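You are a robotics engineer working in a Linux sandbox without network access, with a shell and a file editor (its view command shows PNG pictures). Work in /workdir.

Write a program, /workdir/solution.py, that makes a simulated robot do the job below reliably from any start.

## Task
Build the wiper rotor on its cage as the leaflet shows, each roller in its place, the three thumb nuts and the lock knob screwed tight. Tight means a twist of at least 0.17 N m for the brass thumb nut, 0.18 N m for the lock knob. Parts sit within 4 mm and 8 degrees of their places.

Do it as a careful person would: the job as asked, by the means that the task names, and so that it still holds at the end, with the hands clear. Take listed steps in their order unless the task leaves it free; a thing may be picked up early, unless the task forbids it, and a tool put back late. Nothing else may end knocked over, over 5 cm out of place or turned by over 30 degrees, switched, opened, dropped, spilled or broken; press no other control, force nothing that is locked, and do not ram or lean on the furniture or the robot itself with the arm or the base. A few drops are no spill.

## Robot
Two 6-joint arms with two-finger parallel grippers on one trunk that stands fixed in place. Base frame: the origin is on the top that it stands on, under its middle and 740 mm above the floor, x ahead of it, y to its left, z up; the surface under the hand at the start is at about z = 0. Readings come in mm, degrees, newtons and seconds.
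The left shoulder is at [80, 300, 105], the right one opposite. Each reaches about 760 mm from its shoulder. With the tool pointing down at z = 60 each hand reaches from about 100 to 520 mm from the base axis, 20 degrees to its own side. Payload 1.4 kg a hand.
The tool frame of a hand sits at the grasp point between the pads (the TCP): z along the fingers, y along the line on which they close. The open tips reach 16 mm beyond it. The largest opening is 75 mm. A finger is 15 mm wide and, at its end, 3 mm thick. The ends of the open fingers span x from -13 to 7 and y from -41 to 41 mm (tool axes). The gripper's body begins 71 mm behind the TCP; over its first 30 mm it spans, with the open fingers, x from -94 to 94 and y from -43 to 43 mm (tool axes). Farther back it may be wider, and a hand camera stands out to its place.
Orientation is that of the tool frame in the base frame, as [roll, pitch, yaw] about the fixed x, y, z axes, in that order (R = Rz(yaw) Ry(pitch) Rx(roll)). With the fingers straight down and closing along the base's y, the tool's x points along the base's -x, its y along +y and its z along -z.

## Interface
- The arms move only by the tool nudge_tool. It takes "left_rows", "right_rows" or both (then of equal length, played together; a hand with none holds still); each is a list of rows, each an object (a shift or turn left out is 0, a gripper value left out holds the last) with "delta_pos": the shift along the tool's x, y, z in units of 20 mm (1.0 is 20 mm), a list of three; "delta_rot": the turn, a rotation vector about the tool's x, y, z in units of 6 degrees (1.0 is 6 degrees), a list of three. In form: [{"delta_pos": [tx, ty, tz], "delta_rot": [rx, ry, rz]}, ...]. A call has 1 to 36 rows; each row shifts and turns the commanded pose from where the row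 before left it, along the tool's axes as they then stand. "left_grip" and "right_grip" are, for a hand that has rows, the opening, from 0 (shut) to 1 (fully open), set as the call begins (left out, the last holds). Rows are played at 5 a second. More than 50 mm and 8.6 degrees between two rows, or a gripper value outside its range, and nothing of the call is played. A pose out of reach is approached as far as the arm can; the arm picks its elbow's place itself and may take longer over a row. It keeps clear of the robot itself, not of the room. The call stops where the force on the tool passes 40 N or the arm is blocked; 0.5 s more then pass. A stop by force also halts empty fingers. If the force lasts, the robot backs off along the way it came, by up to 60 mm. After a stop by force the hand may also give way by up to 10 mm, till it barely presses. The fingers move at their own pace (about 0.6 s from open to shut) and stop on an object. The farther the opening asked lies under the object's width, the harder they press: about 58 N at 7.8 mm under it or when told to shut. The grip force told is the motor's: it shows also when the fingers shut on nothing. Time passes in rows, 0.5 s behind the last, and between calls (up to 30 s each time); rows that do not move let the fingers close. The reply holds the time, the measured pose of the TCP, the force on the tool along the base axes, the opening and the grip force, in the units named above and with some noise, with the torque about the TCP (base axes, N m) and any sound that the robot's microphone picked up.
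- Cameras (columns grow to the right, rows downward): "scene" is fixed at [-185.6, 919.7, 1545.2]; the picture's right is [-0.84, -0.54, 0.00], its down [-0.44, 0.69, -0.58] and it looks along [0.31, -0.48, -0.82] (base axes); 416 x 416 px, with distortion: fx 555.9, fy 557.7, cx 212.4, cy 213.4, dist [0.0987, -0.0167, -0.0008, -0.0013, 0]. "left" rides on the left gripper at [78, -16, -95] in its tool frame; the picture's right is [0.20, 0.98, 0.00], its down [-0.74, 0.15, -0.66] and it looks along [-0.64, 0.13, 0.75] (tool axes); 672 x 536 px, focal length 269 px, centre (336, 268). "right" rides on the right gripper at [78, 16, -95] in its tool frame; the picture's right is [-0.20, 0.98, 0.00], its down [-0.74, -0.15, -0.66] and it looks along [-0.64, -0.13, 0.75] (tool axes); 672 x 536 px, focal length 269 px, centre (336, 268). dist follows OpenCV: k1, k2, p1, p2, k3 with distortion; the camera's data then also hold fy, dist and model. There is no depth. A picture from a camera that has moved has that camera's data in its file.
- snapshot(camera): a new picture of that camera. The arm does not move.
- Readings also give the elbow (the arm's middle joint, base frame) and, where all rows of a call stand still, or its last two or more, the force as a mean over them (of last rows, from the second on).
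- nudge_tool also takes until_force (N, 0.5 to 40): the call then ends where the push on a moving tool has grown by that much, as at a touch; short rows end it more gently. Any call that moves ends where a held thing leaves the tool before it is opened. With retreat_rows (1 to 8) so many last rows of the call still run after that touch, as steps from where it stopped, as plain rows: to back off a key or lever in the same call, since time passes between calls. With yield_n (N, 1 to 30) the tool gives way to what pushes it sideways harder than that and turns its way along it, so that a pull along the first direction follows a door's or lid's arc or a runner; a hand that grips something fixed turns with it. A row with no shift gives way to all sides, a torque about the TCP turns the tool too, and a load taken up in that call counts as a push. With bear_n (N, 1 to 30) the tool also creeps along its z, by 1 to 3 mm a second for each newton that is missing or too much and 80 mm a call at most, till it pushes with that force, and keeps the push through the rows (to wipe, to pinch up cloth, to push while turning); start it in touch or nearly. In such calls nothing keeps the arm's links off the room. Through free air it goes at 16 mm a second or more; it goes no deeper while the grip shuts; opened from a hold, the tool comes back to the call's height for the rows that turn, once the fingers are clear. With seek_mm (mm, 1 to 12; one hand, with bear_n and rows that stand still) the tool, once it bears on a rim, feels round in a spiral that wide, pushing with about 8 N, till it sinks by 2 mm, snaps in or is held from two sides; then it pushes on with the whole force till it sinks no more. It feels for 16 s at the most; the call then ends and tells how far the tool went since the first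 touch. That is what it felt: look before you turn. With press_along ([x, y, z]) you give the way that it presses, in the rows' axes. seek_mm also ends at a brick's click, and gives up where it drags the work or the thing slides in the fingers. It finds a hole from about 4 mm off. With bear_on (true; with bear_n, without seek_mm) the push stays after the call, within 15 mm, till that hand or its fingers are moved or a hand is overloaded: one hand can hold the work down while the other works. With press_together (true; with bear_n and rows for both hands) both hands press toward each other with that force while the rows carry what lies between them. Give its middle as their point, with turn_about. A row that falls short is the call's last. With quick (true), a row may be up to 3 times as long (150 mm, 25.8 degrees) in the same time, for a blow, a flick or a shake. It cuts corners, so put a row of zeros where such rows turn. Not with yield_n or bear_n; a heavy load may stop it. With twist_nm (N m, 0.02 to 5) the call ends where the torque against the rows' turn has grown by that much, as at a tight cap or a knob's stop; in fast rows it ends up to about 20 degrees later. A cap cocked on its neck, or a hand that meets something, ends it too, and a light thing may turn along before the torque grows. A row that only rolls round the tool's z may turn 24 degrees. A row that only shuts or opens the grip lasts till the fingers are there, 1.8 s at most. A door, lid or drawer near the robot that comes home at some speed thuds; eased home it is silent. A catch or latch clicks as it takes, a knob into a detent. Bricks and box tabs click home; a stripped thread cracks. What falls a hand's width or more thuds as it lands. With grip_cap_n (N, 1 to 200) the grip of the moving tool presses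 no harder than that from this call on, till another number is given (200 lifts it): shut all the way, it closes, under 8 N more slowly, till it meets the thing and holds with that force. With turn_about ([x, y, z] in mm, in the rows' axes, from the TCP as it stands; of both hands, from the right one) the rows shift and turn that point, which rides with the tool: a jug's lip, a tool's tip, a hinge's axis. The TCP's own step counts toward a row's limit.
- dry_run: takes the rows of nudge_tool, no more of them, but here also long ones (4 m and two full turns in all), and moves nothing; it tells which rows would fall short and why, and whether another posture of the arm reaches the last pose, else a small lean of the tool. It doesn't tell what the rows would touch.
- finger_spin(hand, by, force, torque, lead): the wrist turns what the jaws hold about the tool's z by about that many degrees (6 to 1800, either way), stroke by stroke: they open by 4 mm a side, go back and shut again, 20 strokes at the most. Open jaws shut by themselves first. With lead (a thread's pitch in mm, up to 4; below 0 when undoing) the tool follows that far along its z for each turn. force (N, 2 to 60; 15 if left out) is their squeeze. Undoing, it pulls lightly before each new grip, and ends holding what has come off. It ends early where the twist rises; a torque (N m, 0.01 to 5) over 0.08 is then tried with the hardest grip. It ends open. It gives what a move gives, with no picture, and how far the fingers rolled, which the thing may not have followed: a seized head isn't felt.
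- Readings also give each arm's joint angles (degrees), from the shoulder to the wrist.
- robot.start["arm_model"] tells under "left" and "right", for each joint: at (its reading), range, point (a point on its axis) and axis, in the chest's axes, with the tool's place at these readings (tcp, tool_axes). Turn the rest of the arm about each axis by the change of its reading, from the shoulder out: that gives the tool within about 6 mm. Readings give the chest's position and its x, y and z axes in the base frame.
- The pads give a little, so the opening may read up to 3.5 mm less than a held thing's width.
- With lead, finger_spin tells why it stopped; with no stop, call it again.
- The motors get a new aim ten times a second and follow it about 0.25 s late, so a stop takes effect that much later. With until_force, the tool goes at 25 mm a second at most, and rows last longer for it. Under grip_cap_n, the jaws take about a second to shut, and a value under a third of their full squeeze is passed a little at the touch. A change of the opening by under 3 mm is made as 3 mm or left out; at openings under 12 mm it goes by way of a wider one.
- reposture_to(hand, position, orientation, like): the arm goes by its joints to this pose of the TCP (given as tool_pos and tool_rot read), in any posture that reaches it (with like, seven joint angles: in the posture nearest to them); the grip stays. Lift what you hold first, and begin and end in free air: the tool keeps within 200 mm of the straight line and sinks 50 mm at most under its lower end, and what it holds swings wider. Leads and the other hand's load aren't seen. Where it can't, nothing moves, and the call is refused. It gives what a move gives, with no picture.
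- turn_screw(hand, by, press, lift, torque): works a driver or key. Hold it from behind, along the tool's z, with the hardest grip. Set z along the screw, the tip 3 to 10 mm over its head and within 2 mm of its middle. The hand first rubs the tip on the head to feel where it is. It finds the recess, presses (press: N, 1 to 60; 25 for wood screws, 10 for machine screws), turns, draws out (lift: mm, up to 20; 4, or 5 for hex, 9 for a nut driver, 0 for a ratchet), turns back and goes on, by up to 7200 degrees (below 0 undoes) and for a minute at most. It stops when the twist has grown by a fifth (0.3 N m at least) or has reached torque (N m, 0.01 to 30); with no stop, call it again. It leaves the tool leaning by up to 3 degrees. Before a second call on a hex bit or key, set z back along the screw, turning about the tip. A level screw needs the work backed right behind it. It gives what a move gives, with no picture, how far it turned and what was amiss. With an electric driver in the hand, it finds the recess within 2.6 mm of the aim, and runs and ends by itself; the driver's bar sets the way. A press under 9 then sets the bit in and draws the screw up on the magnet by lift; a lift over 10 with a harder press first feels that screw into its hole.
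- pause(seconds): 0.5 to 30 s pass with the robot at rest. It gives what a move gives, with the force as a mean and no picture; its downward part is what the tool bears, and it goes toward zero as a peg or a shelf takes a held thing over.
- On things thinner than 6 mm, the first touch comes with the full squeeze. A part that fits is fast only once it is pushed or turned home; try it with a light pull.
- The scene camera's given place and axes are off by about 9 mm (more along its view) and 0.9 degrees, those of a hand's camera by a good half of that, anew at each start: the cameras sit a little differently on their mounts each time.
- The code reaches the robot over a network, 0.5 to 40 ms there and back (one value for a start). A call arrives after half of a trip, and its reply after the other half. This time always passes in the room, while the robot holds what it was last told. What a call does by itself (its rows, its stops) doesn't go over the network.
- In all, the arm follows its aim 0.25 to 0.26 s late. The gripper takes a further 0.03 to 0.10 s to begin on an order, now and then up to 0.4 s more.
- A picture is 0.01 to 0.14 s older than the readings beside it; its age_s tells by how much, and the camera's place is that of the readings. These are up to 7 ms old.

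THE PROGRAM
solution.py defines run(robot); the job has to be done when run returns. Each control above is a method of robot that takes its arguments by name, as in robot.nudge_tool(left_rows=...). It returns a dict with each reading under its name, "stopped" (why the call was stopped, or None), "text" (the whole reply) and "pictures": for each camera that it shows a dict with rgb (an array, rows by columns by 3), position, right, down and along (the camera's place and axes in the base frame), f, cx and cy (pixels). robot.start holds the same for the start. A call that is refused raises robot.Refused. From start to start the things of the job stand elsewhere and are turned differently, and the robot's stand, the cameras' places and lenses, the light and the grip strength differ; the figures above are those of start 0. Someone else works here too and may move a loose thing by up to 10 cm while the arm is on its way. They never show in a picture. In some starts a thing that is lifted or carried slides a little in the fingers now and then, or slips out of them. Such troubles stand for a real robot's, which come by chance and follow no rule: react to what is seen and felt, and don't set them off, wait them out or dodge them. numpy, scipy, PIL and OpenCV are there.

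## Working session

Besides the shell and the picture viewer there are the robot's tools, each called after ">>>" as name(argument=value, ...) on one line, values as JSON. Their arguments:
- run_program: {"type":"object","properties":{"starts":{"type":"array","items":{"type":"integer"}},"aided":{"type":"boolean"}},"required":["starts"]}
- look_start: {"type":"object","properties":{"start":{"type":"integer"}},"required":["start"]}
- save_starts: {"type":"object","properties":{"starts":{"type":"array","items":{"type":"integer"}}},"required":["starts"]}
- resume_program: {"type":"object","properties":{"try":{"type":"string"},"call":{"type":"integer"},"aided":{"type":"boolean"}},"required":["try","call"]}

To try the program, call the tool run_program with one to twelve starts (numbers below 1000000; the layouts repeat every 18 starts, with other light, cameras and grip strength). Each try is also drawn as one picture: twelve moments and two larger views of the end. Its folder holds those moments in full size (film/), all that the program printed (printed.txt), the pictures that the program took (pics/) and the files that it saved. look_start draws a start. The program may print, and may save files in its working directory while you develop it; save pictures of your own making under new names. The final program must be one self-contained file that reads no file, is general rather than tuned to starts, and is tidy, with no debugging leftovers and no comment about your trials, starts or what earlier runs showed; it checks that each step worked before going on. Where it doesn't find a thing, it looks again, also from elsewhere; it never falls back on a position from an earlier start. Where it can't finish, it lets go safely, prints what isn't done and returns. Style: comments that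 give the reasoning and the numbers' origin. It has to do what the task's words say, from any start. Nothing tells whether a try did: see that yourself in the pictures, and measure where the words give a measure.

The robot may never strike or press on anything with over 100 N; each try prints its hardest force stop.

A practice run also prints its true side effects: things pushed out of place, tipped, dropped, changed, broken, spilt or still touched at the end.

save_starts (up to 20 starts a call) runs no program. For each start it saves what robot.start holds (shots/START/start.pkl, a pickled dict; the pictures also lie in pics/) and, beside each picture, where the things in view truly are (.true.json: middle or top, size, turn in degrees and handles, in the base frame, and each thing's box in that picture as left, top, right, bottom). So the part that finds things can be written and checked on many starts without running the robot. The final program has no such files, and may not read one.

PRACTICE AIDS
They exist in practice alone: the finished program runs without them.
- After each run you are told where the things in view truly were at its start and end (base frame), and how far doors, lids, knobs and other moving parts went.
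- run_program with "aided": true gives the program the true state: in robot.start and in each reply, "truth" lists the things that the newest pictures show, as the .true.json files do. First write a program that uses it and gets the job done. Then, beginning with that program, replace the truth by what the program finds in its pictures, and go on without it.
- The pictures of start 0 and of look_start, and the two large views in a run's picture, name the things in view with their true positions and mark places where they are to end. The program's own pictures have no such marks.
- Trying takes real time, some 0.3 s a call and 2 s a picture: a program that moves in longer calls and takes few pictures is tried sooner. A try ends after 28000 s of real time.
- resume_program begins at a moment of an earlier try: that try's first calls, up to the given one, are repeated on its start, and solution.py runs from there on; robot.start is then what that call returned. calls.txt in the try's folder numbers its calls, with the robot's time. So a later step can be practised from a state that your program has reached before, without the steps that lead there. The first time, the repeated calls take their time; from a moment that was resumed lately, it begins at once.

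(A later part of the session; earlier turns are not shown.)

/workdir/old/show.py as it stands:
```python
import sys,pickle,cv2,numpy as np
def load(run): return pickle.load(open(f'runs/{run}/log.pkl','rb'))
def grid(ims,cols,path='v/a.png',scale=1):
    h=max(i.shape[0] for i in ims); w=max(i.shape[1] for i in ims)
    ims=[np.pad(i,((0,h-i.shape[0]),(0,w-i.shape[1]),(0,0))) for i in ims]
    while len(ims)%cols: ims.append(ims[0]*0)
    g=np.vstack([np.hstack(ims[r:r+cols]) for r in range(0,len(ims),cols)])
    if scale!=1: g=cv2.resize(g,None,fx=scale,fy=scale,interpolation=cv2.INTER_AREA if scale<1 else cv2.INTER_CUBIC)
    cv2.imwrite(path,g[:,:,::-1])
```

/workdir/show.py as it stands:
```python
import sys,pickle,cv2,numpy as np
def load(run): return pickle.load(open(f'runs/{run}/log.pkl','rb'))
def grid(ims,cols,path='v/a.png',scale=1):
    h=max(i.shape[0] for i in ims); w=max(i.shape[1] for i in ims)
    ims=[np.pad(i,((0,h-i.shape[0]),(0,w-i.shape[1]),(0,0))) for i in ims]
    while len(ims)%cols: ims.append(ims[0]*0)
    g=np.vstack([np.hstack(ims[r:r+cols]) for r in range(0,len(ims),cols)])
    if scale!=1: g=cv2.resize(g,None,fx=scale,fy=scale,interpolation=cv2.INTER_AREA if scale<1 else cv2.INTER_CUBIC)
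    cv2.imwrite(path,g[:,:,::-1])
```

```bash
cd /workdir && cat dev.py hooks.py plan_all.py build.py; ls old old/*; ls runs | tail -20
```

```text
# loads the program's sources into the caller's namespace, with helpers for offline work
import glob,pickle,sys,os,time
for _f in sorted(glob.glob('/workdir/src/*.py')): exec(compile(open(_f).read(),_f,'exec'))
from show import load,grid
from scipy.spatial.transform import Rotation as Rot
np.set_printoptions(precision=2,suppress=True,linewidth=220)
def read_T(r,h): return pose(r[h+'_tool_pos'],Rot.from_euler('xyz',r[h+'_tool_rot'],degrees=True).as_matrix())
def cam_T(pic): return pose(pic['position'],np.array([pic['right'],pic['down'],pic['along']]).T)
def old_views(run,h,tags):
    L=[l for l in load(run) if l['cam']==h]
    A=Arm(1 if h=='left' else -1,inv(read_T(L[0]['r'],h))@cam_T(L[0]['pic']))
    return A,{t:[View(A,A.read_joints(read_T(l['r'],h)),l['r'][h+'_finger_gap'],l['pic']) for l in L if l['tag']==t] for t in tags}
def paint(view,things,k=2,masked=True,gamma=.8,mask=False):
    im=cv2.resize((255*(view.rgb/255)**gamma).astype(np.uint8),None,fx=k,fy=k,interpolation=cv2.INTER_CUBIC)
    if mask:
        cs=cv2.findContours(cv2.resize(view.open,None,fx=k,fy=k),cv2.RETR_LIST,cv2.CHAIN_APPROX_NONE)[0]; cv2.drawContours(im,cs,-1,(0,255,255),1)
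    for t in things:
        for p in Match(view,t,2,things,masked).pixels: cv2.circle(im,tuple(np.round((p+.5)*k-.5).astype(int).tolist()),1,(255,0,255),-1)
    return im
def runlog(run):
    R=pickle.load(open(f'/workdir/runs/{run}/log.pkl','rb'))
    return R
def pic_of(l):
    p=l['pic']
    return dict(p,rgb=cv2.imdecode(np.frombuffer(p['rgb'],np.uint8),1)) if isinstance(p['rgb'],bytes) else p
def view_of(l):
    A=Arm(1 if l['h']=='left' else -1,l['mount']); A.errors,A.placement=l['errors'].copy(),l['placement']
    return View(A,l['q'],l['gap'],pic_of(l))
def kind_named(n): return [k for k in KINDS if k.name==n][0]
def LOG_(*a): print(*a)
def put(im,name='a'): cv2.imwrite(f'/workdir/v/{name}.png',np.ascontiguousarray(im[...,::-1]))
def tile(ims,cols): 
    ims=list(ims)+[0*ims[0]]*(-len(ims)%cols); return np.vstack([np.hstack(ims[i:i+cols]) for i in range(0,len(ims),cols)])
def embed_marks(*pairs):
    out=[]
    for run,call in pairs:
        M=runlog(run)['marks']; out.append(dict(M[call],fixed=M['fixed']))
    embed(out)
def replay(run,tags=None,fresh=False):
    "views of a run, per hand, with arms as last logged (or uncalibrated)"
    L=runlog(run)['log']; arms={}; V={'left':[],'right':[]}
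    for l in L:
        A=arms[l['h']]=Arm(1 if l['h']=='left' else -1,l['mount'])
        if not fresh: A.errors,A.placement=l['errors'].copy(),l['placement']
    for n,l in enumerate(L):
        if tags is None or l['tag'] in tags:
            v=View(arms[l['h']],l['q'],l['gap'],pic_of(l)); v.n=n; v.tag=l['tag']; v.truth=l['truth']; V[l['h']].append(v)
    return arms,V
def calibrated(run):
    f=f'/workdir/v/cal_{run}.pkl'; A,V=replay(run,('round',),fresh=True)
    if os.path.exists(f):
        for h,(e,p,sl) in pickle.load(open(f,'rb')).items():
            A[h].errors,A[h].placement=e,p
            for v,s in zip(V[h],sl): v.update(s)
        return A,V
    for h in V:
        place_arm(A[h],V[h]); calibrate_on_edges(A[h],V[h],[],PLATE,[],(6,5,4,3)); calibrate_on_edges(A[h],V[h],[v for v in V[h] if v.gap>70],JIG,[],(4,3,3,2,2))
    pickle.dump({h:(A[h].errors,A[h].placement,[v.slack for v in V[h]]) for h in V},open(f,'wb'))
    return A,V
def truths(run):
    "every thing that the run's pictures showed, by first sighting"
    out=[]
    for l in runlog(run)['log']:
        for t in l['truth'] or []:
            if not any(t['name']==o['name'] and np.linalg.norm(np.subtract(t['centre'],o['centre']))<8 for o in out): out.append(t)
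    return out
def embed(obj,path='/workdir/state.py'):
    import base64,zlib
    open(path,'w').write('import base64,zlib,pickle\nSTATE=pickle.loads(zlib.decompress(base64.b64decode("%s")))\n'%base64.b64encode(zlib.compress(pickle.dumps(obj))).decode())
def fit_model(fn,p,spread,T,views,free=(3,3,.2,.2,.2,5),reaches=(6,5,4,3,3,2,2,2)):
    "fits a parametric shape and its pose to several views"
    names=list(p); x=np.array([p[k] for k in names],float); x0=x.copy(); sp=np.array([spread.get(k,2) for k in names]); T0=T
    mk=lambda x: fn(**dict(zip(names,x)))
    for reach in reaches:
        n=len(x); E=Equations(n+6+6*len(views)); E.expect(np.arange(n),x0-x,sp); E.expect(n+np.arange(6),between(T,T0),free)
        th=Thing('x',mk(x),T); alt=[mk(x+1e-4*e) for e in np.eye(n)]; ag=[]
        for i,v in enumerate(views):
            si=n+6+6*i+np.arange(6); E.expect(si,-v.slack,SLACK*1.5)
            m=Match(v,th,reach); eye=apply(inv(T),v.eye); o=th.shape.outline(eye)[:,:3]
            if not len(m.points): continue
            k=cKDTree(apply(T,o)).query(m.points)[1]
            J=np.array([((((a.outline(eye)[:,:3]-o)[k]/1e-4)@T[:3,:3].T)*m.gradient).sum(1) if len(a.outline(eye))==len(o) else 0*k for a in alt]).T
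            E.add(np.r_[np.arange(n+6),si],np.c_[J,m.rows(T[:3,3]),-m.rows(v.eye)],m.offset,m.weights()*4); ag.append(round(m.agreement()/len(m.points),2))
        s=E.solve(); x=x+s[:n]; T=twisted(T,s[n:n+6])
        for i,v in enumerate(views): v.update(v.slack+s[n+6+6*i:n+12+6*i])
    print({k:round(float(a),2) for k,a in zip(names,x)},'at',T[:3,3],rvec(T),ag)
    return Thing('x',mk(x),T)
def crop(view,things,c,size,out=400,dots=True,gamma=.7,masked=True):
    p,d=view.project(np.asarray(c,float)); r=view.f*size/d; k=out/(2*r)
    M=np.array([[k,0,out/2-k*p[0]],[0,k,out/2-k*p[1]]])
    im=cv2.warpAffine((255*(view.rgb/255)**gamma).astype(np.uint8),M,(out,out),flags=cv2.INTER_CUBIC)
    for t in things if dots else []:
        for q in Match(view,t,2,things,masked).pixels: cv2.circle(im,tuple(np.round((q-p)*k+out/2).astype(int).tolist()),1,(255,0,255),-1)
    return im
RUNS={int(r.split('start')[1]):r for r in ['007_start0','007_start15','007_start17']+[f'008_start{i}' for i in (2,3,4,5,6)]+[f'012_start{i}' for i in (1,7,8,9,10,11,12,13,14,16)]}
RUNS=dict(sorted(RUNS.items()))
def kind_of(name): return [k for k in KINDS if k.name in name][0] if any(k.name in name for k in KINDS) else None
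def world_truth(run,A):
    "true parts in the world frame, by the mean of both arms' idea of the base"
    out=[]
    for t in truths(run):
        k=kind_of(t['name'])
        if k: out.append((k,apply(base_of(A),t['centre'])*[1,1,0],t))
    return out
def base_of(A):
    l,r=[apply(A[h].foot(),A[h].shoulder) for h in ('left','right')]; R=rmat(Z*(heading(l-r)-90))
    return pose((l+r)/2*[1,1,0]-R@[60,0,0],R)
def found_parts(s): return [[k for k in KINDS if k.name==n][0].at(T) for n,T in pickle.load(open(f'/workdir/v/parts{s}.pkl','rb'))]
def mosaic(views,low,high,z=10,cell=1.):
    P=Patch.__new__(Patch); P.CELL=cell; P.__init__(low,high); acc=0; n=0
    for v in views:
        m=P.from_above(v,v.open,z)[...,None]*1./(np.sqrt((P.x-v.eye[0])**2+(P.y-v.eye[1])**2+v.eye[2]**2)[...,None]/300)**8
        acc=acc+m*np.dstack([P.from_above(v,np.ascontiguousarray(v.rgb[...,c]*MAT_COLOUR[c]/v.mat[c]),z) for c in range(3)]); n=n+m
    return np.clip(acc/(n+1e-9),0,255).astype(np.uint8)[::-1,::-1].copy()
class H:
    def __init__(s,name,arm): s.name=name; s.arm=arm; s.q=PARKED.copy(); s.gap=75
def crop2(view,part,hiders,c,size,out=330,masked=True,extra=()):
    im=crop(view,[],c,size,out); p,d=view.project(np.asarray(c,float)); k=out/(2*view.f*size/d)
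    for t,col in [(part,(255,0,255))]+[(e,(0,255,255)) for e in extra]:
        m=Match(view,t,2,hiders,masked)
        for q,o,s in zip(m.pixels,m.offset,m.strength): cv2.circle(im,tuple(np.round((q-p)*k+out/2).astype(int).tolist()),1,col if abs(o)<1 and s>.3 else (255,255,0),-1)
    return im
def held_at(l): return kind_named(l['held'][0]).at(l['held'][1].copy())
def regauge(R,call,size=32,out=400):
    "replays the gauge whose picture was this call"
    l=[l for l in R['log'] if l['call']==call][0]; v=view_of(l); b=bench_at(R,max(k for k in R['marks'] if k!='fixed' and k<=call))
    h=[h for h in b.hands if h.name==l['h']][0]; h.q=l['q']; h.gap=l['gap']; h.held=held_at(l); h.look=lambda: v
    gauge(b,h); part=h.held.kind.at(h.tool@h.held.T); hid=[JIG]+b.mounted+[part,Gripper(v.tool,v.gap)]
    return crop2(v,part,hid,part.at+Z*min(0,part.kind.height/2-6),size,out,masked=False,extra=[ROD_TIPS])
class FH(Hand):
    def __init__(s,name,arm,q=PARKED): s.name=name; s.arm=arm; s.q=q.copy(); s.aim=q.copy(); s.lag=np.zeros(6); s.gap=s.opening=75; s.held=None; s.rows=0; s.refused=[]
    def play(s,goals,opening=None,**k):
        s.q=goals[-1].copy(); s.aim=s.q+s.lag; s.rows+=len(goals)
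        if opening is not None: s.gap=s.opening=opening
def bench_at(R,call=None):
    M=R['marks']; S=M[call or min(k for k in M if k!='fixed')]; b=Bench.__new__(Bench); b.hands=[]
    for n,d in zip(('left','right'),S['hands']):
        A=Arm(1 if n=='left' else -1,d['mount']); A.errors,A.placement=d['errors'],d['placement']; h=FH(n,A,d['q']); h.gap=d['gap']; h.opening=d['opening']; b.hands.append(h)
        h.held=kind_named(d['held'][0][0]).at(d['held'][0][1]) if d['held'] else None
    b.base=S['base']; b.fixed=[p/4 for p in M['fixed']]; b.loose,b.mounted=[[kind_named(n).at(T) for n,T in S[k]] for k in ('loose','mounted')]
    return b
def layout(s):
    "a bench with fake hands for a surveyed layout"
    f=f'/workdir/v/bench{s}.pkl'
    if not os.path.exists(f):
        A,V=calibrated(RUNS[s]); b=Bench.__new__(Bench); b.hands=[FH(h,A[h]) for h in ('left','right')]; b.base=base_frame(b.hands)
        fixed=fixed_points(V['left']+V['right'],b.table(),b.base,found_parts(s))
        pickle.dump(([(A[h].told_mount,A[h].errors,A[h].placement) for h in ('left','right')],fixed),open(f,'wb'))
    arms,fixed=pickle.load(open(f,'rb')); b=Bench.__new__(Bench); b.hands=[]
    for n,side,(m,e,p) in zip(('left','right'),(1,-1),arms):
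        A=Arm(side,m); A.errors,A.placement=e,p; b.hands.append(FH(n,A))
    b.base=base_frame(b.hands); b.fixed=fixed; b.loose=found_parts(s); b.mounted=[]
    return b
def state_before(R,call): return bench_at(R,max(k for k in R['marks'] if k!='fixed' and k<=call))
def shot(R,call): return [l for l in R['log'] if l['call']==call][0]
# ---- development only
import pickle,time,os,base64,zlib
np.set_printoptions(precision=2,suppress=True,linewidth=220)
LOG=[]; TAG=['']; WALL={}; ROBOT=[None]; MARKS={}
def LOG_(*a): print('[%d %.0fs]'%(ROBOT[0].n,ROBOT[0].t),*[round(x,2) if isinstance(x,float) else x for x in a])
def look(self):
    r=self.robot.snapshot(camera=self.name); pic=r['pictures'][self.name]
    v=View(self.arm,self.q,self.gap,pic)
    LOG.append(dict(h=self.name,q=self.q,gap=self.gap,tag=TAG[0],aim=self.aim.copy(),t=self.reply['t'],call=ROBOT[0].n,truth=r.get('truth'),errors=self.arm.errors.copy(),placement=self.arm.placement,mount=self.arm.told_mount,
        held=self.held and (self.held.kind.name,self.held.T.copy()),pic=dict(rgb=cv2.imencode('.png',np.asarray(pic['rgb'],np.uint8))[1].tobytes(),f=pic['f'],cx=pic['cx'],cy=pic['cy'])))
    v.n=len(LOG)-1
    return v
Hand.look=look
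def save(**k): pickle.dump(dict(log=LOG,marks=MARKS,**k),open('log.pkl','wb'))
class Timed:
    def __init__(s,r): s.r=r; s.start=r.start; s.Refused=r.Refused; WALL['t0']=time.time(); s.n=0; s.t=0; ROBOT[0]=s; s.truth=None
    def fake(s):
        s.start=dict(s.start,pictures={h:dict(position=np.zeros(3),right=X,down=Y,along=Z) for h in ('left','right')}); return s
    def __getattr__(s,n):
        f=getattr(s.r,n)
        def g(**k):
            t=time.time(); s.n+=1; o=f(**k); WALL[n]=WALL.get(n,0)+time.time()-t; s.t=o.get('t',s.t); s.truth=o.get('truth') or s.truth; return o
        return g
def wall(): print('wall %.0f cpu %.0f'%(time.time()-WALL['t0'],time.process_time()),{k:round(v) for k,v in WALL.items() if k!='t0'})
def things_out(ps): return [(p.kind.name,p.T.copy()) for p in ps]
def things_in(ps): return [[k for k in KINDS if k.name==n][0].at(T) for n,T in ps]
def mark(b,name,**extra):
    "keeps all that a resumed try needs"
    if 'fixed' not in MARKS: MARKS['fixed']=[np.round(p*4).astype(np.int16) for p in b.fixed]
    MARKS[ROBOT[0].n]=dict(name=name,call=ROBOT[0].n,base=b.base,loose=things_out(b.loose),mounted=things_out(b.mounted),extra=extra,
        hands=[dict(errors=h.arm.errors.copy(),placement=h.arm.placement,mount=h.arm.told_mount,aim=h.aim.copy(),lag=h.lag.copy(),opening=h.opening,q=h.q.copy(),gap=h.gap,held=things_out([h.held] if h.held else [])) for h in b.hands])
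    LOG_('MARK',name)
def restore(robot):
    "the embedded state whose postures are those of robot.start"
    class Stub(Hand):
        def note(s,r):
            if 'left_tool_pos' in r: Hand.note(s,r)
    robot.fake(); b=Bench(robot)
    S=min(STATE,key=lambda S:sum(span(h.q,d['q']) for h,d in zip(b.hands,S['hands']))+abs(S.get('t',0)-robot.start['t'])*('t' in S))
    b.base=S['base']; b.loose=things_in(S['loose']); b.mounted=things_in(S['mounted']); b.fixed=[p/4 for p in S['fixed']]; robot.n=S['call']; robot.t=robot.start['t']
    for h,d in zip(b.hands,S['hands']):
        h.arm.errors,h.arm.placement,h.arm.told_mount,h.aim,h.lag,h.opening=d['errors'],d['placement'],d['mount'],d['aim'],d['lag'],d['opening']
        h.held=(things_in(d['held'])+[None])[0]
    print('restored',S['name'],S['call'],[round(span(h.q,d['q']),1) for h,d in zip(b.hands,S['hands'])])
    return b,S
def tr(name): return [(t['centre'],t['yaw'],t['tilt'],t['foot_top_z']) for t in ROBOT[0].truth or [] if name in t['name'] and t['foot_top_z'][0]>16]
exec(open('dev.py').read())
for s in map(int,sys.argv[1:]):
    A,V=calibrated(RUNS[s]); b=Bench.__new__(Bench); b.hands=[FH(h,A[h]) for h in ('left','right')]; b.base=base_frame(b.hands); b.loose=found_parts(s); b.mounted=[]
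    b.fixed=fixed_points(V['left']+V['right'],b.table(),b.base,b.loose); out=[]; t=time.time(); del V
    for step in leaflet_steps():
        try:
            for k in range(4):
                parts=[p for p in b.loose if p.kind is step.kind]; ways=direct_ways(b,step,parts)
                if ways: break
                w=relay_way(b,step,parts); out.append(f'[relay {step.kind.name} {w.hand.name[0]}{w.rating:.0f} {apply(inv(b.base),w.part.at)[:2].round()}->{apply(inv(b.base),w.spot[:3,3])[:2].round()}]')
                b.go(w.hand,w.hand.posture(shifted(w.part.T@w.grip,Z*hover_for(step.kind))),opening_for(step.kind)); b.loose.remove(w.part); w.hand.held=step.kind.at(inv(w.grip)); w.hand.gap=w.hand.opening=step.kind.width
                b.go(w.hand,w.hand.posture(shifted(w.spot@w.grip,Z*hover_for(step.kind)))); w.hand.held=None; b.loose.append(step.kind.at(w.spot))
            w=ways[0]; h=w.hand; out.append(f'{h.name[0]}{w.rating:.0f}')
            b.go(h,h.posture(shifted(w.part.T@w.grip,Z*hover_for(step.kind))),opening_for(step.kind)); b.loose.remove(w.part); h.held=step.kind.at(inv(w.grip)); h.gap=h.opening=step.kind.width
            turn=place_option(h,w.grip,step,b.obstacles(h,planning=True))[1]
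            b.go(h,h.posture(step.at_height(step.entry+ABOVE,turn)@w.grip)); h.held=None
        except (Failed,IndexError) as e: out.append(f'<<{step.name}: {e}>>'); b.hands[0].held=b.hands[1].held=None
        part=step.kind.at(step.seat); b.mounted.append(part)
        if step.kind in (NUT,KNOB):
            try: h,g,lo,hi=widest_stroke(b,step,part); out.append(f'({h.name[0]}{angle(g[:3,2],-Z):.0f}:{hi-lo})'); b.go(h,h.posture(step.at_height(step.rest+16,(lo+hi)/2)@g),33)
            except Failed as e: out.append(f'<<{e}>>')
    print(s,*out,f'{time.time()-t:.0f}s',sum(h.rows for h in b.hands),flush=True)
import glob,sys
s=''.join(open(f).read() for f in sorted(glob.glob('/workdir/src/*.py')))
s=s.rstrip()+'\n'
for f in sys.argv[1:]: s+='\n\n'+open(f).read()
compile(s,'solution.py','exec'); open('/workdir/solution.py','w').write(s); print(len(s.split('\n')),'lines')

import symtable,builtins,ast,re
top=symtable.symtable(s,'s','exec'); known={x.get_name() for x in top.get_symbols() if x.is_assigned() or x.is_imported() or x.is_namespace()}|set(dir(builtins))
def walk(t):
    for x in t.get_symbols():
        if x.is_global() and x.is_referenced() and x.get_name() not in known: print('UNDEFINED',x.get_name(),'in',t.get_name())
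    for c in t.get_children(): walk(c)
walk(top)
if len(sys.argv)==1:
    for n in ast.walk(ast.parse(s)):
        if isinstance(n,(ast.FunctionDef,ast.ClassDef)) and len(re.findall(r'\b'+n.name+r'\b',s))<2 and n.name not in('run','__init__'): print('UNUSED',n.name)
old/an1.py
old/an2.py
old/an3.py
old/an4.py
old/an5.py
old/an6.py
old/exp.py
old/kin.py
old/lib0.py
old/show.py

old:
an1.py
an2.py
an3.py
an4.py
an5.py
an6.py
exp.py
kin.py
lib0.py
show.py
src_019
src_watch

old/src_019:
a_head.py
b_arm.py
c_see.py
d_models.py
e_move.py
f_calib.py
g_survey.py
h_find.py
i_plan.py
j_bench.py
k_work.py

old/src_watch:
a_head.py
b_arm.py
c_see.py
d_models.py
e_move.py
f_calib.py
g_survey.py
h_find.py
i_plan.py
j_bench.py
k_work.py
012_start7
012_start8
012_start9
013_start0
013_start15
013_start3
014_start0
015_start0
016_start0
017_start0
018_start2
018_start3
018_start6
018_start7
019_start2
019_start3
019_start6
019_start7
020_start2
020_start3
```

View /workdir/start0/pics/000_scene.png

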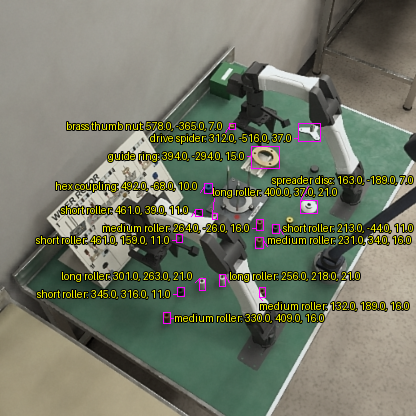

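```bash
cd /workdir && ls runs/019_start3 runs/019_start3/film | head -40; cat runs/019_start3/printed.txt | cut -c1-200 | head -120; diff -rq old/src_watch src; ls v | head -80
```

```text
runs/019_start3:
calls.txt
film
film.png
log.pkl
pics
printed.txt
solution.py

runs/019_start3/film:
00_0s.png
01_55s.png
02_109s.png
03_182s.png
04_301s.png
05_480s.png
06_739s.png
07_961s.png
08_1186s.png
09_1386s.png
10_1712s.png
11_2034s.png
[66 160s] MARK survey
[66 160s] missing []
[66 160s] STEP the long roller in layer 1 of the red rod
[66 160s] way left 0.51 30.0
[68 182s] pick fit long roller 0.88 0.91 [ 1.97 -3.76 -0.05 -0.   -0.   -0.  ]
[71 187s] shut 18.4 [-0.28 -0.35 -0.76] [-0.12 -0.19  0.04]
[74 194s] gauge 0.6 [ 1.65 -0.36  0.61 -2.2  -1.05 -0.02] [ 0.02 -0.33  0.34  0.01  0.13  0.04]
[76 198s] lower -12.0 [  1.76  -0.62 -13.08  -0.16  -0.21   0.05] [ 2.1 -1.5  0.3]
[77 200s] lower -12.0 [  2.6   -1.61 -10.77  -0.36  -0.55   0.05] [ 0.9 -1.   2.1]
[78 202s] lowest 3.59 54.61 [ 0.2  1.3 -1.4]
[82 208s] seen 0.86 1.14 0.86
    [([355.0, 64.0, 39.0], 142.0, 0, [18.0, 60.0])]
[82 208s] MARK the long roller in layer 1 of the red rod
[82 208s] STEP the medium roller in layer 1 of the green rod
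[82 208s] way left -0.42 30.0
[84 214s] pick fit medium roller 0.82 1.0 [ 2.83 -2.11  0.    0.   -0.   -0.  ]
[87 219s] shut 18.4 [-0.23  0.53 -1.21] [ 0.51 -0.25  0.46]
[90 226s] gauge 0.73 [-0.54  0.67  1.98 -0.67 -0.86  0.  ] [-0.   -0.61  0.61  0.11  0.14  0.09]
[92 230s] lower -12.0 [  1.02  -0.7  -11.61   0.15   0.06   0.1 ] [ 3.4 -2.1  1.8]
[93 231s] lower -12.0 [  2.5    0.48 -11.59  -0.05  -0.29   0.3 ] [ 2.9 -1.5  0.8]
[94 234s] lowest 2.71 61.43 [ 0.7 -0.8  0.1]
[98 242s] seen 0.83 0.95 0.83
    [([415.0, 30.0, 34.0], -61.0, 0, [18.0, 50.0])]
[98 242s] MARK the medium roller in layer 1 of the green rod
[98 242s] STEP the short roller in layer 1 of the yellow rod
[98 242s] way left 0.4 30.0
[100 248s] pick fit short roller 0.91 1.0 [ 2.03 -0.4   0.04  0.   -0.   -0.  ]
[103 253s] shut 18.9 [-0.1  -0.42  0.02] [0.38 0.25 0.82]
[106 260s] gauge 0.7 [-0.21  0.61  1.29 -0.57 -1.16  0.01] [ 0.08 -0.61  0.36  0.02  0.17 -0.01]
[108 264s] lower -12.0 [  0.34  -1.42 -14.01   0.16   0.14   0.17] [ 0.9 -0.7  1.3]
[109 265s] lower -12.0 [  2.19  -0.73 -11.44  -0.01  -0.34   0.42] [ 2.5 -0.6  0.8]
[110 267s] lowest -0.03 68.26 [ 1.6 -1.4  0.4]
[114 274s] seen 0.93 0.55 0.93
    [([355.0, -4.0, 29.0], -124.0, 0, [18.0, 40.0])]
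[114 274s] MARK the short roller in layer 1 of the yellow rod
[114 274s] STEP the short roller in layer 2 of the red rod
[114 274s] way left 3.4 30.0
[116 286s] pick fit short roller 0.83 0.98 [ 0.24 -0.14 -0.01  0.   -0.   -0.  ]
[119 291s] shut 18.0 [-0.62 -0.12  4.74] [-0.77  0.56  0.05]
[123 302s] gauge 0.74 [ 0.47  0.1   0.25 -0.63 -1.28  0.01] [-0.04 -0.25  0.24  0.04  0.07  0.03]
[127 310s] lower -12.0 [ -0.43  -1.54 -11.4    0.2   -0.08  -0.2 ] [ 0.8 -0.5  0.8]
[128 311s] lower -12.0 [  0.91  -0.55 -11.66   0.09  -0.47  -0.06] [ 0.4 -0.8 -0.6]
[129 313s] lowest 3.29 20.29 [ 1.  -0.2  0.8]
[133 319s] seen 0.9 1.22 0.9
    [([355.0, -4.0, 29.0], -124.0, 0, [18.0, 40.0]), ([355.0, 65.0, 71.0], 78.0, 0, [60.0, 82.0])]
[133 319s] MARK the short roller in layer 2 of the red rod
[133 319s] STEP the medium roller in layer 2 of the green rod
[133 319s] way left 0.93 30.0
[135 325s] pick fit medium roller 0.83 1.0 [ 1.   1.9 -0.   0.  -0.   0. ]
[138 331s] shut 17.9 [ 0.09 -0.9   0.33] [-0.05 -0.24  0.01]
[141 338s] gauge 0.69 [-0.04  0.66  1.43  0.5   1.46  0.01] [ 0.29 -0.58  0.72  0.06  0.19  0.03]
[143 342s] lower -12.0 [  1.8   -1.53 -11.26  -0.27  -0.29   0.12] [ 2.4 -1.1  0.8]
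[144 343s] lower -12.0 [ 2.86 -1.15 -4.53 -0.74 -1.28  0.26] [ 2.1 -0.6  1. ]
[145 345s] lowest 25.99 34.72 [0.3 0.7 6.2]
[149 353s] seen 0.78 0.53 0.78
    [([415.0, 30.0, 66.0], -56.0, 0, [50.0, 82.0]), ([415.0, 30.0, 34.0], -61.0, 0, [18.0, 50.0])]
[149 353s] MARK the medium roller in layer 2 of the green rod
[149 353s] STEP the long roller in layer 2 of the yellow rod
[149 353s] way left 1.99 30.0
[151 360s] pick fit long roller 0.82 1.0 [ 3.43 -2.74 -0.03  0.   -0.   -0.  ]
[154 365s] shut 18.2 [-0.15 -0.14  0.25] [-0.07 -0.41  0.51]
[157 372s] gauge 0.59 [ 1.23 -0.04  0.6  -1.11 -0.52  0.  ] [ 0.37 -0.37  0.35  0.07  0.21 -0.06]
[159 375s] lower -12.0 [ 1.91 -1.86 -6.06 -0.77 -1.24  0.2 ] [1.2 0.5 0.8]
[160 377s] lower -12.0 [ 3.18 -1.5  -7.28 -0.59 -1.1   0.35] [ 1.  -0.2  0.2]
[161 379s] lowest 4.36 27.0 [ 1.2 -0.5  0.6]
[165 385s] seen 0.87 1.18 0.87
    [([355.0, 64.0, 39.0], 142.0, 0, [18.0, 60.0]), ([355.0, -4.0, 61.0], -45.0, 0, [40.0, 82.0])]
[165 385s] MARK the long roller in layer 2 of the yellow rod
[165 385s] STEP the guide ring on the rods
[165 385s] way left -8.5 36.0
[167 392s] pick fit guide ring 0.97 0.88 [-0.96 -0.32  0.62 -0.15  0.18 -0.22]
[170 397s] shut 19.2 [ 0.11 -0.94  1.04] [-0.8   0.99 -0.09]
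[173 405s] gauge 0.99 [-0.05 -0.66  0.27  0.49 -0.88 -0.21] [-0.6  -0.53  0.6   0.2   0.12  0.19]
[175 409s] lower -12.0 [ -0.84   0.24 -11.53   0.18   0.11   0.27] [ 0.6 -0.2 -0.7]
[176 410s] lower -12.0 [ -0.83  -0.47 -11.95   0.12  -0.     0.23] [-0.2 -0.2 -0.1]
[177 411s] lowest 0.43 53.14 [ 2.6 -0.1  0.1]
[181 418s] seen 0.93 1.36 0.93
    [([375.0, 29.0, 86.0], -90.0, 0, [82.0, 90.0])]
[181 418s] MARK the guide ring on the rods
[181 418s] STEP the medium roller in layer 3 of the red rod
[181 418s] way left 0.2 30.0
[183 423s] pick fit medium roller 0.9 1.0 [ 1.24 -0.23 -0.01  0.   -0.   -0.  ]
[186 428s] shut 17.7 [-0.64  0.2   0.41] [0.21 0.07 0.05]
[189 435s] gauge 0.77 [ 0.2   0.24  1.49  0.04 -1.41  0.01] [ 0.05 -0.32  0.11  0.06  0.11 -0.04]
[191 439s] lower -12.0 [ -0.12  -0.29 -12.69   0.02   0.14  -0.08] [ 1.3 -0.3  0.5]
[192 440s] lower -12.0 [  0.45  -0.43 -12.13   0.07  -0.12   0.01] [ 1.  -0.6  0.1]
[193 442s] lowest 1.23 0.0 [-0.1 -0.3  3.6]
[197 450s] seen 0.78 1.13 0.78
    [([355.0, 64.0, 106.0], 39.0, 0, [90.0, 122.0]), ([415.0, 30.0, 66.0], -56.0, 0, [50.0, 82.0]), ([415.0, 30.0, 34.0], -61.0, 0, [18.0, 50.0])]
[197 450s] MARK the medium roller in layer 3 of the red rod
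[197 450s] STEP the short roller in layer 3 of the green rod
[197 450s] way left 2.72 30.0
[199 454s] pick fit short roller 0.87 1.0 [ 2.97 -0.43  0.04  0.   -0.   -0.  ]
[202 459s] shut 18.0 [0.35 0.04 0.79] [-0.15  0.16  0.19]
[205 465s] gauge 0.72 [-0.07  0.51  2.4  -1.02 -1.17 -0.  ] [ 0.19 -0.53  0.45  0.03  0.14  0.02]
[209 473s] lower -12.0 [  0.42  -0.85 -11.92  -0.08   0.24   0.  ] [1.2 0.1 0.5]
[210 474s] lower -12.0 [ 1.57 -0.89 -7.51 -0.37 -0.62  0.09] [ 1.8 -1.5  1.8]
[211 476s] lowest 1.6 6.54 [ 0.8 -0.5  0.2]
[215 484s] seen 0.73 0.8 0.73
    [([355.0, -4.0, 29.0], -124.0, 0, [18.0, 40.0]), ([355.0, 65.0, 71.0], 78.0, 0, [60.0, 82.0]), ([415.0, 30.0, 101.0], 43.0, 0, [90.0, 112.0])]
[215 484s] MARK the short roller in layer 3 of the green rod
[215 484s] STEP the long roller in layer 3 of the yellow rod
[215 484s] way left 4.31 30.0
[217 490s] pick fit long roller 0.91 1.0 [ 1.33  0.14 -0.04  0.   -0.    0.  ]
[220 496s] shut 18.9 [-1.02 -0.38  0.22] [-0.85  0.26 -0.08]
[223 502s] gauge 0.74 [ 1.31 -0.62 -0.05  1.35  1.82  0.01] [-0.05 -0.59  1.08  0.15  0.24  0.09]
[225 506s] lower -12.0 [  1.19  -1.81 -11.94  -0.17  -0.36  -0.  ] [0.9 0.  0.9]
[226 508s] lower -12.0 [ 2.22 -2.52 -9.42 -0.53 -0.84  0.04] [ 0.7 -0.2  0.2]
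[227 509s] lowest 28.47 6.54 [-0.7  0.6  8.3]
[231 516s] seen 0.83 0.81 0.83
    [([355.0, 64.0, 39.0], 142.0, 0, [18.0, 60.0]), ([355.0, -4.0, 61.0], -45.0, 0, [40.0, 82.0]), ([355.0, -4.0, 111.0], 142.0, 0, [90.0, 132.0])]
[231 516s] MARK the long roller in layer 3 of the yellow rod
[231 516s] STEP the medium roller in layer 4 of the red rod
[231 516s] way left -0.25 30.0
[233 522s] pick fit medium roller 0.88 1.0 [ 0.86 -0.54  0.01  0.   -0.   -0.  ]
[236 528s] shut 18.7 [ 0.28 -0.06  0.35] [0.54 0.22 1.46]
[239 535s] gauge 0.77 [ 0.22  0.32  1.2  -0.3  -0.74 -0.  ] [-0.08 -0.29  0.04  0.09  0.13  0.02]
[241 539s] lower -12.0 [  0.57  -1.08 -11.89   0.03   0.09   0.12] [ 0.  -0.7  1.2]
[242 540s] lower -12.0 [ 0.91 -0.59 -9.72 -0.14 -0.39  0.16] [ 1.9 -1.1  0.1]
[243 541s] lowest 0.99 0.0 [0.5 0.1 2.8]
Files old/src_watch/a_head.py and src/a_head.py differ
Files old/src_watch/c_see.py and src/c_see.py differ
Files old/src_watch/d_models.py and src/d_models.py differ
Files old/src_watch/e_move.py and src/e_move.py differ
Files old/src_watch/g_survey.py and src/g_survey.py differ
Files old/src_watch/h_find.py and src/h_find.py differ
Files old/src_watch/i_plan.py and src/i_plan.py differ
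Files old/src_watch/j_bench.py and src/j_bench.py differ
Files old/src_watch/k_work.py and src/k_work.py differ
000_left.png
000_right.png
000_scene.png
003_left.png
005_left.png
008_left.png
010_left.png
012_left.png
014_left.png
017_left.png
020_right.png
022_right.png
025_right.png
027_right.png
D.pkl
a.png
b.png
bench0.pkl
bench1.pkl
bench10.pkl
bench11.pkl
bench12.pkl
bench13.pkl
bench14.pkl
bench15.pkl
bench16.pkl
bench17.pkl
bench2.pkl
bench3.pkl
bench4.pkl
bench5.pkl
bench6.pkl
bench7.pkl
bench8.pkl
bench9.pkl
c.png
c0left.pkl
c0right.pkl
c1left.pkl
c1right.pkl
c2left.pkl
c2right.pkl
cal0left.pkl
cal0right.pkl
cal1left.pkl
cal1right.pkl
cal2left.pkl
cal2right.pkl
cal_007_start0.pkl
cal_007_start15.pkl
cal_007_start17.pkl
cal_008_start2.pkl
cal_008_start3.pkl
cal_008_start4.pkl
cal_008_start5.pkl
cal_008_start6.pkl
cal_012_start1.pkl
cal_012_start10.pkl
cal_012_start11.pkl
cal_012_start12.pkl
cal_012_start13.pkl
cal_012_start14.pkl
cal_012_start16.pkl
cal_012_start7.pkl
cal_012_start8.pkl
cal_012_start9.pkl
cal_013_start0.pkl
cal_013_start3.pkl
dry.pkl
fixed0.pkl
fixed1.pkl
fixed10.pkl
fixed11.pkl
fixed12.pkl
fixed13.pkl
fixed14.pkl
fixed15.pkl
fixed16.pkl
fixed17.pkl
fixed2.pkl
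```

```bash
cd /workdir && cat runs/019_start3/printed.txt | cut -c1-170 | sed -n '150,235p'; sed -n '/^def STROKE_/,/^def run/p;/^def run/,$p' runs/019_start3/solution.py | head -70
```

```text
[289 634s] gauge 0.88 [-0.42 -0.44  1.28 -0.07 -0.08  0.16] [ 0.54  0.    0.41 -0.06  0.22  0.07]
[291 638s] lower -12.0 [-0.38  0.71  1.75  1.15 -1.25 -0.27] [1.  0.3 1.9]
[293 643s] lower -12.0 [-0.95  0.42  1.69  1.2  -1.68 -0.26] [1.1 1.6 4.2]
[295 649s] lower -12.0 [  0.77  -0.46 -12.57  -0.29  -0.46  -0.2 ] [ 0.5 -0.3 -3.5]
[296 650s] lowest 1.84 0.0 [1.3 1.  0.8]
[300 655s] seen 0.78 0.39 0.78
    [([370.0, 38.0, 193.0], 30.0, 0, [156.0, 229.0])]
[300 655s] MARK the drive spider on the rods
[300 655s] STEP the thumb nut on the green rod
[300 655s] way left -1.1 36.0
[303 673s] pick fit thumb nut 0.77 1.0 [ 2.71 -3.9   0.07  0.    0.    0.  ]
[306 679s] shut 20.7 [-0.26  0.06 -1.41] [ 0.16 -0.47  0.45]
[309 696s] gauge 0.57 [ 0.16  0.25  0.04 -0.59  3.3   0.02] [ 0.43  0.    0.33 -0.05  0.01 -0.04]
[311 700s] lower -10.5 [ 1.01 -1.   -1.54 -0.65 -0.9  -0.04] [-0.9 -0.2  3.5]
[313 705s] lower -10.5 [ 1.14 -2.71 -0.99 -0.98 -1.29 -0.18] [ 1.7 -2.2  3.3]
[315 710s] lower -10.5 [ 0.91 -0.69 -1.64 -0.65 -0.9  -0.04] [ 0.2 -0.9  3.7]
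[317 716s] lower -10.5 [ 0.18 -4.54 -1.42 -1.69 -0.8  -0.35] [ 0.3 -1.1  3.3]
[320 720s] gauge 0.66 [ 0.23 -0.18  0.14  0.1  -2.84 -0.03] [ 0.26  0.04  0.15 -0.04  0.03 -0.09]
[322 724s] lower -10.5 [ 0.68 -0.03 -1.29 -0.7  -0.76 -0.03] [-0.6 -0.3  2.4]
[324 729s] lower -10.5 [ 2.04 -2.41 -0.9  -0.88 -1.35 -0.04] [ 1.8 -0.4  3.6]
[326 734s] lower -10.5 [ 1.68 -1.99 -0.96 -0.7  -0.96 -0.13] [ 0.1 -0.1  2.7]
[328 740s] lower -10.5 [ 3.4  -0.76 -4.3  -0.29 -0.96  0.16] [ 0.   0.  -0.2]
[328 740s] lowest 1.2 0.0 [ 0.   0.  -0.2]
[333 752s] seen 0.97 -0.0 0.97
    []
[333 752s] MARK the thumb nut on the green rod
[333 752s] stroke right 68 108 55.0
[338 770s] stroke 40 40 168.39 gap 20.2 tz 0.08 [ 0.03 -0.08  0.07] [ 1.1 -0.1  0.3] 
[340 774s] stroke 40 79 168.28 gap 20.6 tz 0.05 [-0.08  0.06  0.05] [1.  0.3 1.6] 
[342 778s] stroke 39 119 168.17 gap 20.7 tz 0.05 [-0.08  0.06  0.04] [1.4 2.  2.2] 
[344 783s] stroke 39 158 168.06 gap 20.2 tz 0.01 [-0.09 -0.08  0.02] [-1.2  0.   0.7] 
[346 787s] stroke 40 198 167.95 gap 20.6 tz 0.04 [-0.13 -0.07  0.03] [1.6 1.6 1. ] 
[348 791s] stroke 39 237 167.84 gap 20.7 tz 0.06 [-0.14  0.01  0.05] [2.2 1.9 0.5] 
[350 795s] stroke 39 277 167.73 gap 20.2 tz 0.09 [-0.12  0.04  0.08] [2.1 2.2 1.6] 
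[352 799s] stroke 39 316 167.62 gap 20.6 tz 0.03 [-0.03 -0.11  0.04] [-1.  -0.5  0.5] 
[354 803s] stroke 40 355 167.51 gap 20.7 tz -0.02 [-0.06 -0.19 -0.01] [-1.5 -1.6  0.2] 
[356 807s] stroke 39 395 167.4 gap 20.4 tz 0.08 [-0.14 -0.1   0.09] [-0.6  0.2 -0.7] 
[358 812s] stroke 39 434 167.29 gap 20.6 tz 0.03 [-0.04 -0.17  0.03] [-1.2 -2.1  1.2] 
[360 816s] stroke 39 473 167.18 gap 20.7 tz 0.0 [-0.05 -0.19  0.01] [-0.7 -0.4  0.7] 
[362 820s] stroke 39 513 167.07 gap 20.4 tz 0.08 [-0.11 -0.01  0.08] [1.5 1.4 3.3] 
[364 824s] stroke 39 552 166.96 gap 20.4 tz 0.01 [-0.05 -0.07  0.02] [-1.6 -0.6 -0.6] 
[366 828s] stroke 39 591 166.85 gap 20.7 tz 0.03 [-0.13 -0.22  0.05] [-1.9 -0.4  1.2] 
[368 832s] stroke 39 631 166.74 gap 20.2 tz 0.06 [-0.1  -0.12  0.05] [1.1 0.2 2.2] 
[370 836s] stroke 39 670 166.64 gap 20.6 tz 0.07 [-0.08 -0.02  0.07] [ 0.2 -0.5  0.8] 
[372 840s] stroke 39 709 166.53 gap 20.7 tz 0.09 [-0.1   0.04  0.08] [1.5 1.  2.5] 
[374 844s] stroke 39 748 166.42 gap 20.4 tz 0.04 [-0.11 -0.06  0.04] [-0.1  0.4  2.5] 
[376 848s] stroke 39 788 166.31 gap 20.4 tz 0.05 [-0.12 -0.1   0.04] [ 0.9 -0.6  2.9] 
[378 852s] stroke 39 827 166.2 gap 20.7 tz 0.02 [-0.11 -0.19  0.03] [-0.5  0.1  1.3] 
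[380 857s] stroke 39 866 166.09 gap 20.4 tz 0.09 [-0.14 -0.11  0.08] [ 1.  -0.1  2.1] 
[382 861s] stroke 39 905 165.98 gap 20.4 tz 0.05 [-0.1  -0.09  0.04] [1.3 1.1 1.4] 
[384 865s] stroke 39 945 165.87 gap 20.7 tz -0.06 [ 0.05 -0.07 -0.04] [-2.9 -0.4 -0.5] 
[386 869s] stroke 39 984 165.76 gap 20.6 tz 0.05 [-0.14 -0.03  0.04] [2.  1.7 1.3] 
[388 873s] stroke 39 1023 165.65 gap 20.4 tz -0.02 [ 0.   -0.18 -0.02] [-0.2 -0.1  1.3] 
[390 877s] stroke 39 1062 165.54 gap 20.7 tz 0.04 [-0.1  -0.08  0.05] [-0.7  0.1 -0.3] 
[392 881s] stroke 40 1102 165.43 gap 20.4 tz 0.1 [-0.08 -0.14  0.09] [1.6 1.1 1.9] 
[394 885s] stroke 39 1141 165.33 gap 20.4 tz 0.03 [ 0.01 -0.1   0.03] [ 0.7  1.3 -0.4] 
[396 889s] stroke 40 1181 165.22 gap 20.7 tz 0.03 [-0.02 -0.16  0.03] [0.3 0.2 1.1] 
[398 893s] stroke 39 1220 165.11 gap 20.2 tz 0.06 [-0.17 -0.14  0.06] [ 0.4  1.  -0.2] 
[400 898s] stroke 39 1259 165.0 gap 20.6 tz 0.06 [-0.11  0.    0.04] [2.3 1.  3.9] 
[402 902s] stroke 39 1298 164.89 gap 20.7 tz 0.06 [-0.04 -0.15  0.05] [ 0.7 -0.6  0.3] 
[404 906s] stroke 39 1337 164.78 gap 20.2 tz 0.05 [-0.15  0.04  0.04] [1.3 1.3 2.6] 
[406 910s] stroke 39 1377 164.67 gap 20.6 tz 0.01 [-0.01 -0.14  0.  ] [0.9 0.8 1.1] 
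[408 914s] stroke 39 1416 164.56 gap 20.7 tz 0.0 [-0.14 -0.12  0.01] [-0.8 -0.4  0.2] 
[410 918s] stroke 39 1456 164.45 gap 20.2 tz 0.04 [-0.06 -0.11  0.04] [0.4 0.5 1.3] 
[412 922s] stroke 39 1495 164.34 gap 20.6 tz 0.06 [-0.13 -0.16  0.06] [0.5 1.7 2. ] 
[414 926s] stroke 40 1534 164.23 gap 20.7 tz 0.06 [-0.13 -0.04  0.06] [0.9 0.7 1.8] 
[416 930s] stroke 39 1574 164.12 gap 20.2 tz 0.06 [-0.03 -0.2   0.06] [ 0.1 -0.4  0. ] 
[418 934s] stroke 39 1613 164.01 gap 20.6 tz 0.05 [-0.04 -0.07  0.04] [1.7 1.6 1.7] 
[420 938s] stroke 39 1652 163.91 gap 20.7 tz -0.0 [-0.08 -0.26  0.01] [-1.4 -1.7 -0.1] 
[422 942s] stroke 39 1691 163.8 gap 20.2 tz 0.05 [-0.02 -0.24  0.08] [-2.8  0.9 -0.6] 
[424 946s] stroke 39 1731 163.69 gap 20.6 tz -0.04 [-0.05 -0.06 -0.04] [0.3 1.3 0.1] 
[426 950s] stroke 39 1770 163.58 gap 20.7 tz 0.04 [-0.13 -0.23  0.04] [-0.1  0.1  1.3] 
[428 955s] stroke 39 1809 163.47 gap 20.2 tz 0.08 [-0.18  0.    0.07] [0.9 0.2 1.7] 
[430 959s] stroke 40 1848 163.36 gap 20.7 tz 0.04 [-0.09 -0.09  0.03] [1.  0.8 0.1] 
[432 963s] stroke 39 1888 163.25 gap 20.6 tz 0.08 [-0.04 -0.15  0.07] [0.7 0.3 0.8] 
[434 967s] stroke 39 1927 163.14 gap 20.2 tz 0.05 [-0.01 -0.14  0.05] [ 0.3 -0.4  1.3] 
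[436 971s] stroke 39 1966 163.03 gap 20.7 tz 0.02 [-0.06 -0.09  0.01] [1.  0.3 1.3] 
[438 975s] stroke 39 2005 162.93 gap 20.6 tz 0.05 [-0.05 -0.15  0.05] [1.  1.1 2. ] 
[440 979s] stroke 39 2044 162.82 gap 20.2 tz 0.07 [-0.03 -0.09  0.08] [-0.9  1.1 -0.2] 
[442 983s] stroke 39 2083 162.8 gap 20.7 tz 0.11 [-0.1   0.09  0.1 ] [1.1 0.8 1.3] 
[444 988s] stroke 30 2113 162.8 gap 20.7 tz -0.06 [ 0.07  0.1  -0.05] [-1.  -2.  -0.7] STOP
      stopped in row 7 (right hand): the torque grew by the amount asked; the commanded pose is now the measured one | []
      []
[447 991s] stroke 1 2114 162.8 gap 20.6 tz -0.05 [-0.02  0.05 -0.04] [-2.  -0.9 -0.6] STOP
      stopped in row 4 (right hand): the torque grew by the amount asked; the commanded pose is now the measured one | []
      []
def STROKE_(hand,step,why,deg,turned,z):
    lever=(hand.tool[:3,3]-step.seat[:3,3])/1000; R=hand.arm.foot()[:3,:3]
    tz=(R@hand.torque+np.cross(lever,R@hand.force))[2]
    LOG_('stroke',round(deg),round(turned),z,'gap',hand.gap,'tz',tz,hand.torque,hand.force,'STOP' if why else '')
    if why:
        print('     ',why[:150],'|',re.findall('.*(?:sound|microphone|heard).*',hand.reply['text']))
        hand.look(); print('     ',tr(step.kind.name))
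def run(robot):
def run(robot):
    robot=Timed(robot); b=Bench(robot)
    try:
        TAG[0]='round'; b.survey(); mark(b,'survey'); LOG_('missing',[k.name for k in b.missing()])
        for step in leaflet_steps():
            TAG[0]=step.name; LOG_('STEP',step.name)
            for k in range(5):
                try:
                    parts=[p for p in b.loose if p.kind is step.kind]; ways=direct_ways(b,step,parts)
                    if not ways:
                        w=relay_way(b,step,parts); LOG_('relay',w.hand.name,w.rating); pick(b,w); set_down(b,w.hand,w.spot); continue
                    w=ways[0]; LOG_('way',w.hand.name,w.rating,angle(w.grip[:3,2],-Z)); pick(b,w); put_on(b,w.hand,step)
                    part=seen_on_rod(b,w.hand,step); print('   ',tr(step.kind.name))
                    if part is None: part=step.kind.at(step.at_height(step.rest)); print('NOT SEEN')
                    b.mounted.append(part); mark(b,step.name)
                    if step.kind in (NUT,KNOB): screw(b,step,part); mark(b,'screwed')
                    break
                except Failed as e:
                    LOG_('FAILED',e)
                    if any(h.held for h in b.hands): [h.look() for h in b.hands]; return
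            else: return
        for h in b.hands: b.park(h)
    except Failed as e: LOG_('FAILED',e)
    finally: save(); wall(); print('-'*2300)
```

```bash
cd /workdir && grep -n "stroke\|STEP\|lower\|lowest\|seen\|gauge" runs/019_start3/printed.txt | cut -c1-170 | sed -n '/thumb nut on the green/,$p' | awk 'NR<12 || /STEP|lower|seen|gauge|torque grew/' | head -70; tail -5 runs/019_start3/calls.txt
```

```text
158:[300 655s] STEP the thumb nut on the green rod
162:[309 696s] gauge 0.57 [ 0.16  0.25  0.04 -0.59  3.3   0.02] [ 0.43  0.    0.33 -0.05  0.01 -0.04]
163:[311 700s] lower -10.5 [ 1.01 -1.   -1.54 -0.65 -0.9  -0.04] [-0.9 -0.2  3.5]
164:[313 705s] lower -10.5 [ 1.14 -2.71 -0.99 -0.98 -1.29 -0.18] [ 1.7 -2.2  3.3]
165:[315 710s] lower -10.5 [ 0.91 -0.69 -1.64 -0.65 -0.9  -0.04] [ 0.2 -0.9  3.7]
166:[317 716s] lower -10.5 [ 0.18 -4.54 -1.42 -1.69 -0.8  -0.35] [ 0.3 -1.1  3.3]
167:[320 720s] gauge 0.66 [ 0.23 -0.18  0.14  0.1  -2.84 -0.03] [ 0.26  0.04  0.15 -0.04  0.03 -0.09]
168:[322 724s] lower -10.5 [ 0.68 -0.03 -1.29 -0.7  -0.76 -0.03] [-0.6 -0.3  2.4]
169:[324 729s] lower -10.5 [ 2.04 -2.41 -0.9  -0.88 -1.35 -0.04] [ 1.8 -0.4  3.6]
170:[326 734s] lower -10.5 [ 1.68 -1.99 -0.96 -0.7  -0.96 -0.13] [ 0.1 -0.1  2.7]
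171:[328 740s] lower -10.5 [ 3.4  -0.76 -4.3  -0.29 -0.96  0.16] [ 0.   0.  -0.2]
173:[333 752s] seen 0.97 -0.0 0.97
281:[523 1139s] STEP the thumb nut on the red rod
285:[533 1169s] gauge 0.78 [-0.84  0.77  1.54 -0.81 -0.85 -0.  ] [ 0.1  -0.56 -0.22  0.06  0.04  0.05]
286:[535 1172s] lower -10.5 [ 2.94  0.25 -6.92 -0.17 -0.94  0.16] [ 0.8 -0.3  2.8]
288:[539 1178s] seen 0.89 -0.19 0.89
335:[609 1432s] STEP the thumb nut on the yellow rod
339:[618 1454s] gauge 0.87 [-0.54 -0.78  1.24  0.31 -0.84  0.  ] [ 0.    0.44 -0.34 -0.1   0.01 -0.11]
340:[621 1459s] lower -10.5 [ 0.67  1.1  -6.34  0.53 -0.7  -0.26] [ 0.7 -0.3  3.1]
342:[625 1464s] seen 0.94 -0.31 0.94
388:[693 1727s] STEP the spreader disc on the shaft
392:[702 1756s] gauge 0.9 [-1.7   1.09  2.25 -0.28  0.08  0.  ] [ 0.15  0.38  0.38 -0.06  0.01  0.06]
393:[704 1760s] lower -12.0 [  0.16  -0.41 -13.16   0.     0.01  -0.03] [ 1.2 -0.6  0.3]
394:[705 1761s] lower -12.0 [ -0.14  -0.21 -12.68   0.14  -0.07  -0.02] [ 0.   0.4 -0.5]
395:[706 1762s] lower -12.0 [  1.22  -0.1  -11.92   0.07  -0.36   0.04] [ 0.  -0.8 -0.1]
397:[711 1769s] seen 0.79 0.88 0.79
400:[711 1769s] STEP the hex coupling on the shaft
404:[719 1787s] gauge 1.0 [-0.37  1.13  1.29 -0.06  0.02 -0.01] [ 0.01 -0.26  0.3  -0.06  0.01  0.01]
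405:[721 1790s] lower -12.0 [  0.45  -0.87 -10.47  -0.11  -0.49   0.1 ] [ 1.9 -0.3  0.8]
406:[722 1792s] lower -12.0 [  0.12  -1.33 -10.6   -0.11  -0.48   0.1 ] [2.1 0.1 1.5]
408:[727 1797s] seen 0.86 0.75 0.86
411:[727 1797s] STEP the lock knob on the shaft
415:[735 1815s] gauge 0.88 [-0.83  0.71  1.36 -0.75 -0.02 -0.01] [-0.2   0.31  0.51 -0.04 -0.03  0.06]
416:[737 1819s] lower -10.5 [ 1.28 -0.33 -3.7  -0.7  -1.19  0.21] [2.  0.4 3.6]
418:[741 1824s] seen 0.89 1.86 0.62
804 2025.0 s nudge_tool
805 2025.1 s snapshot
806 2027.0 s nudge_tool
807 2028.4 s nudge_tool
808 2034.4 s nudge_tool
```

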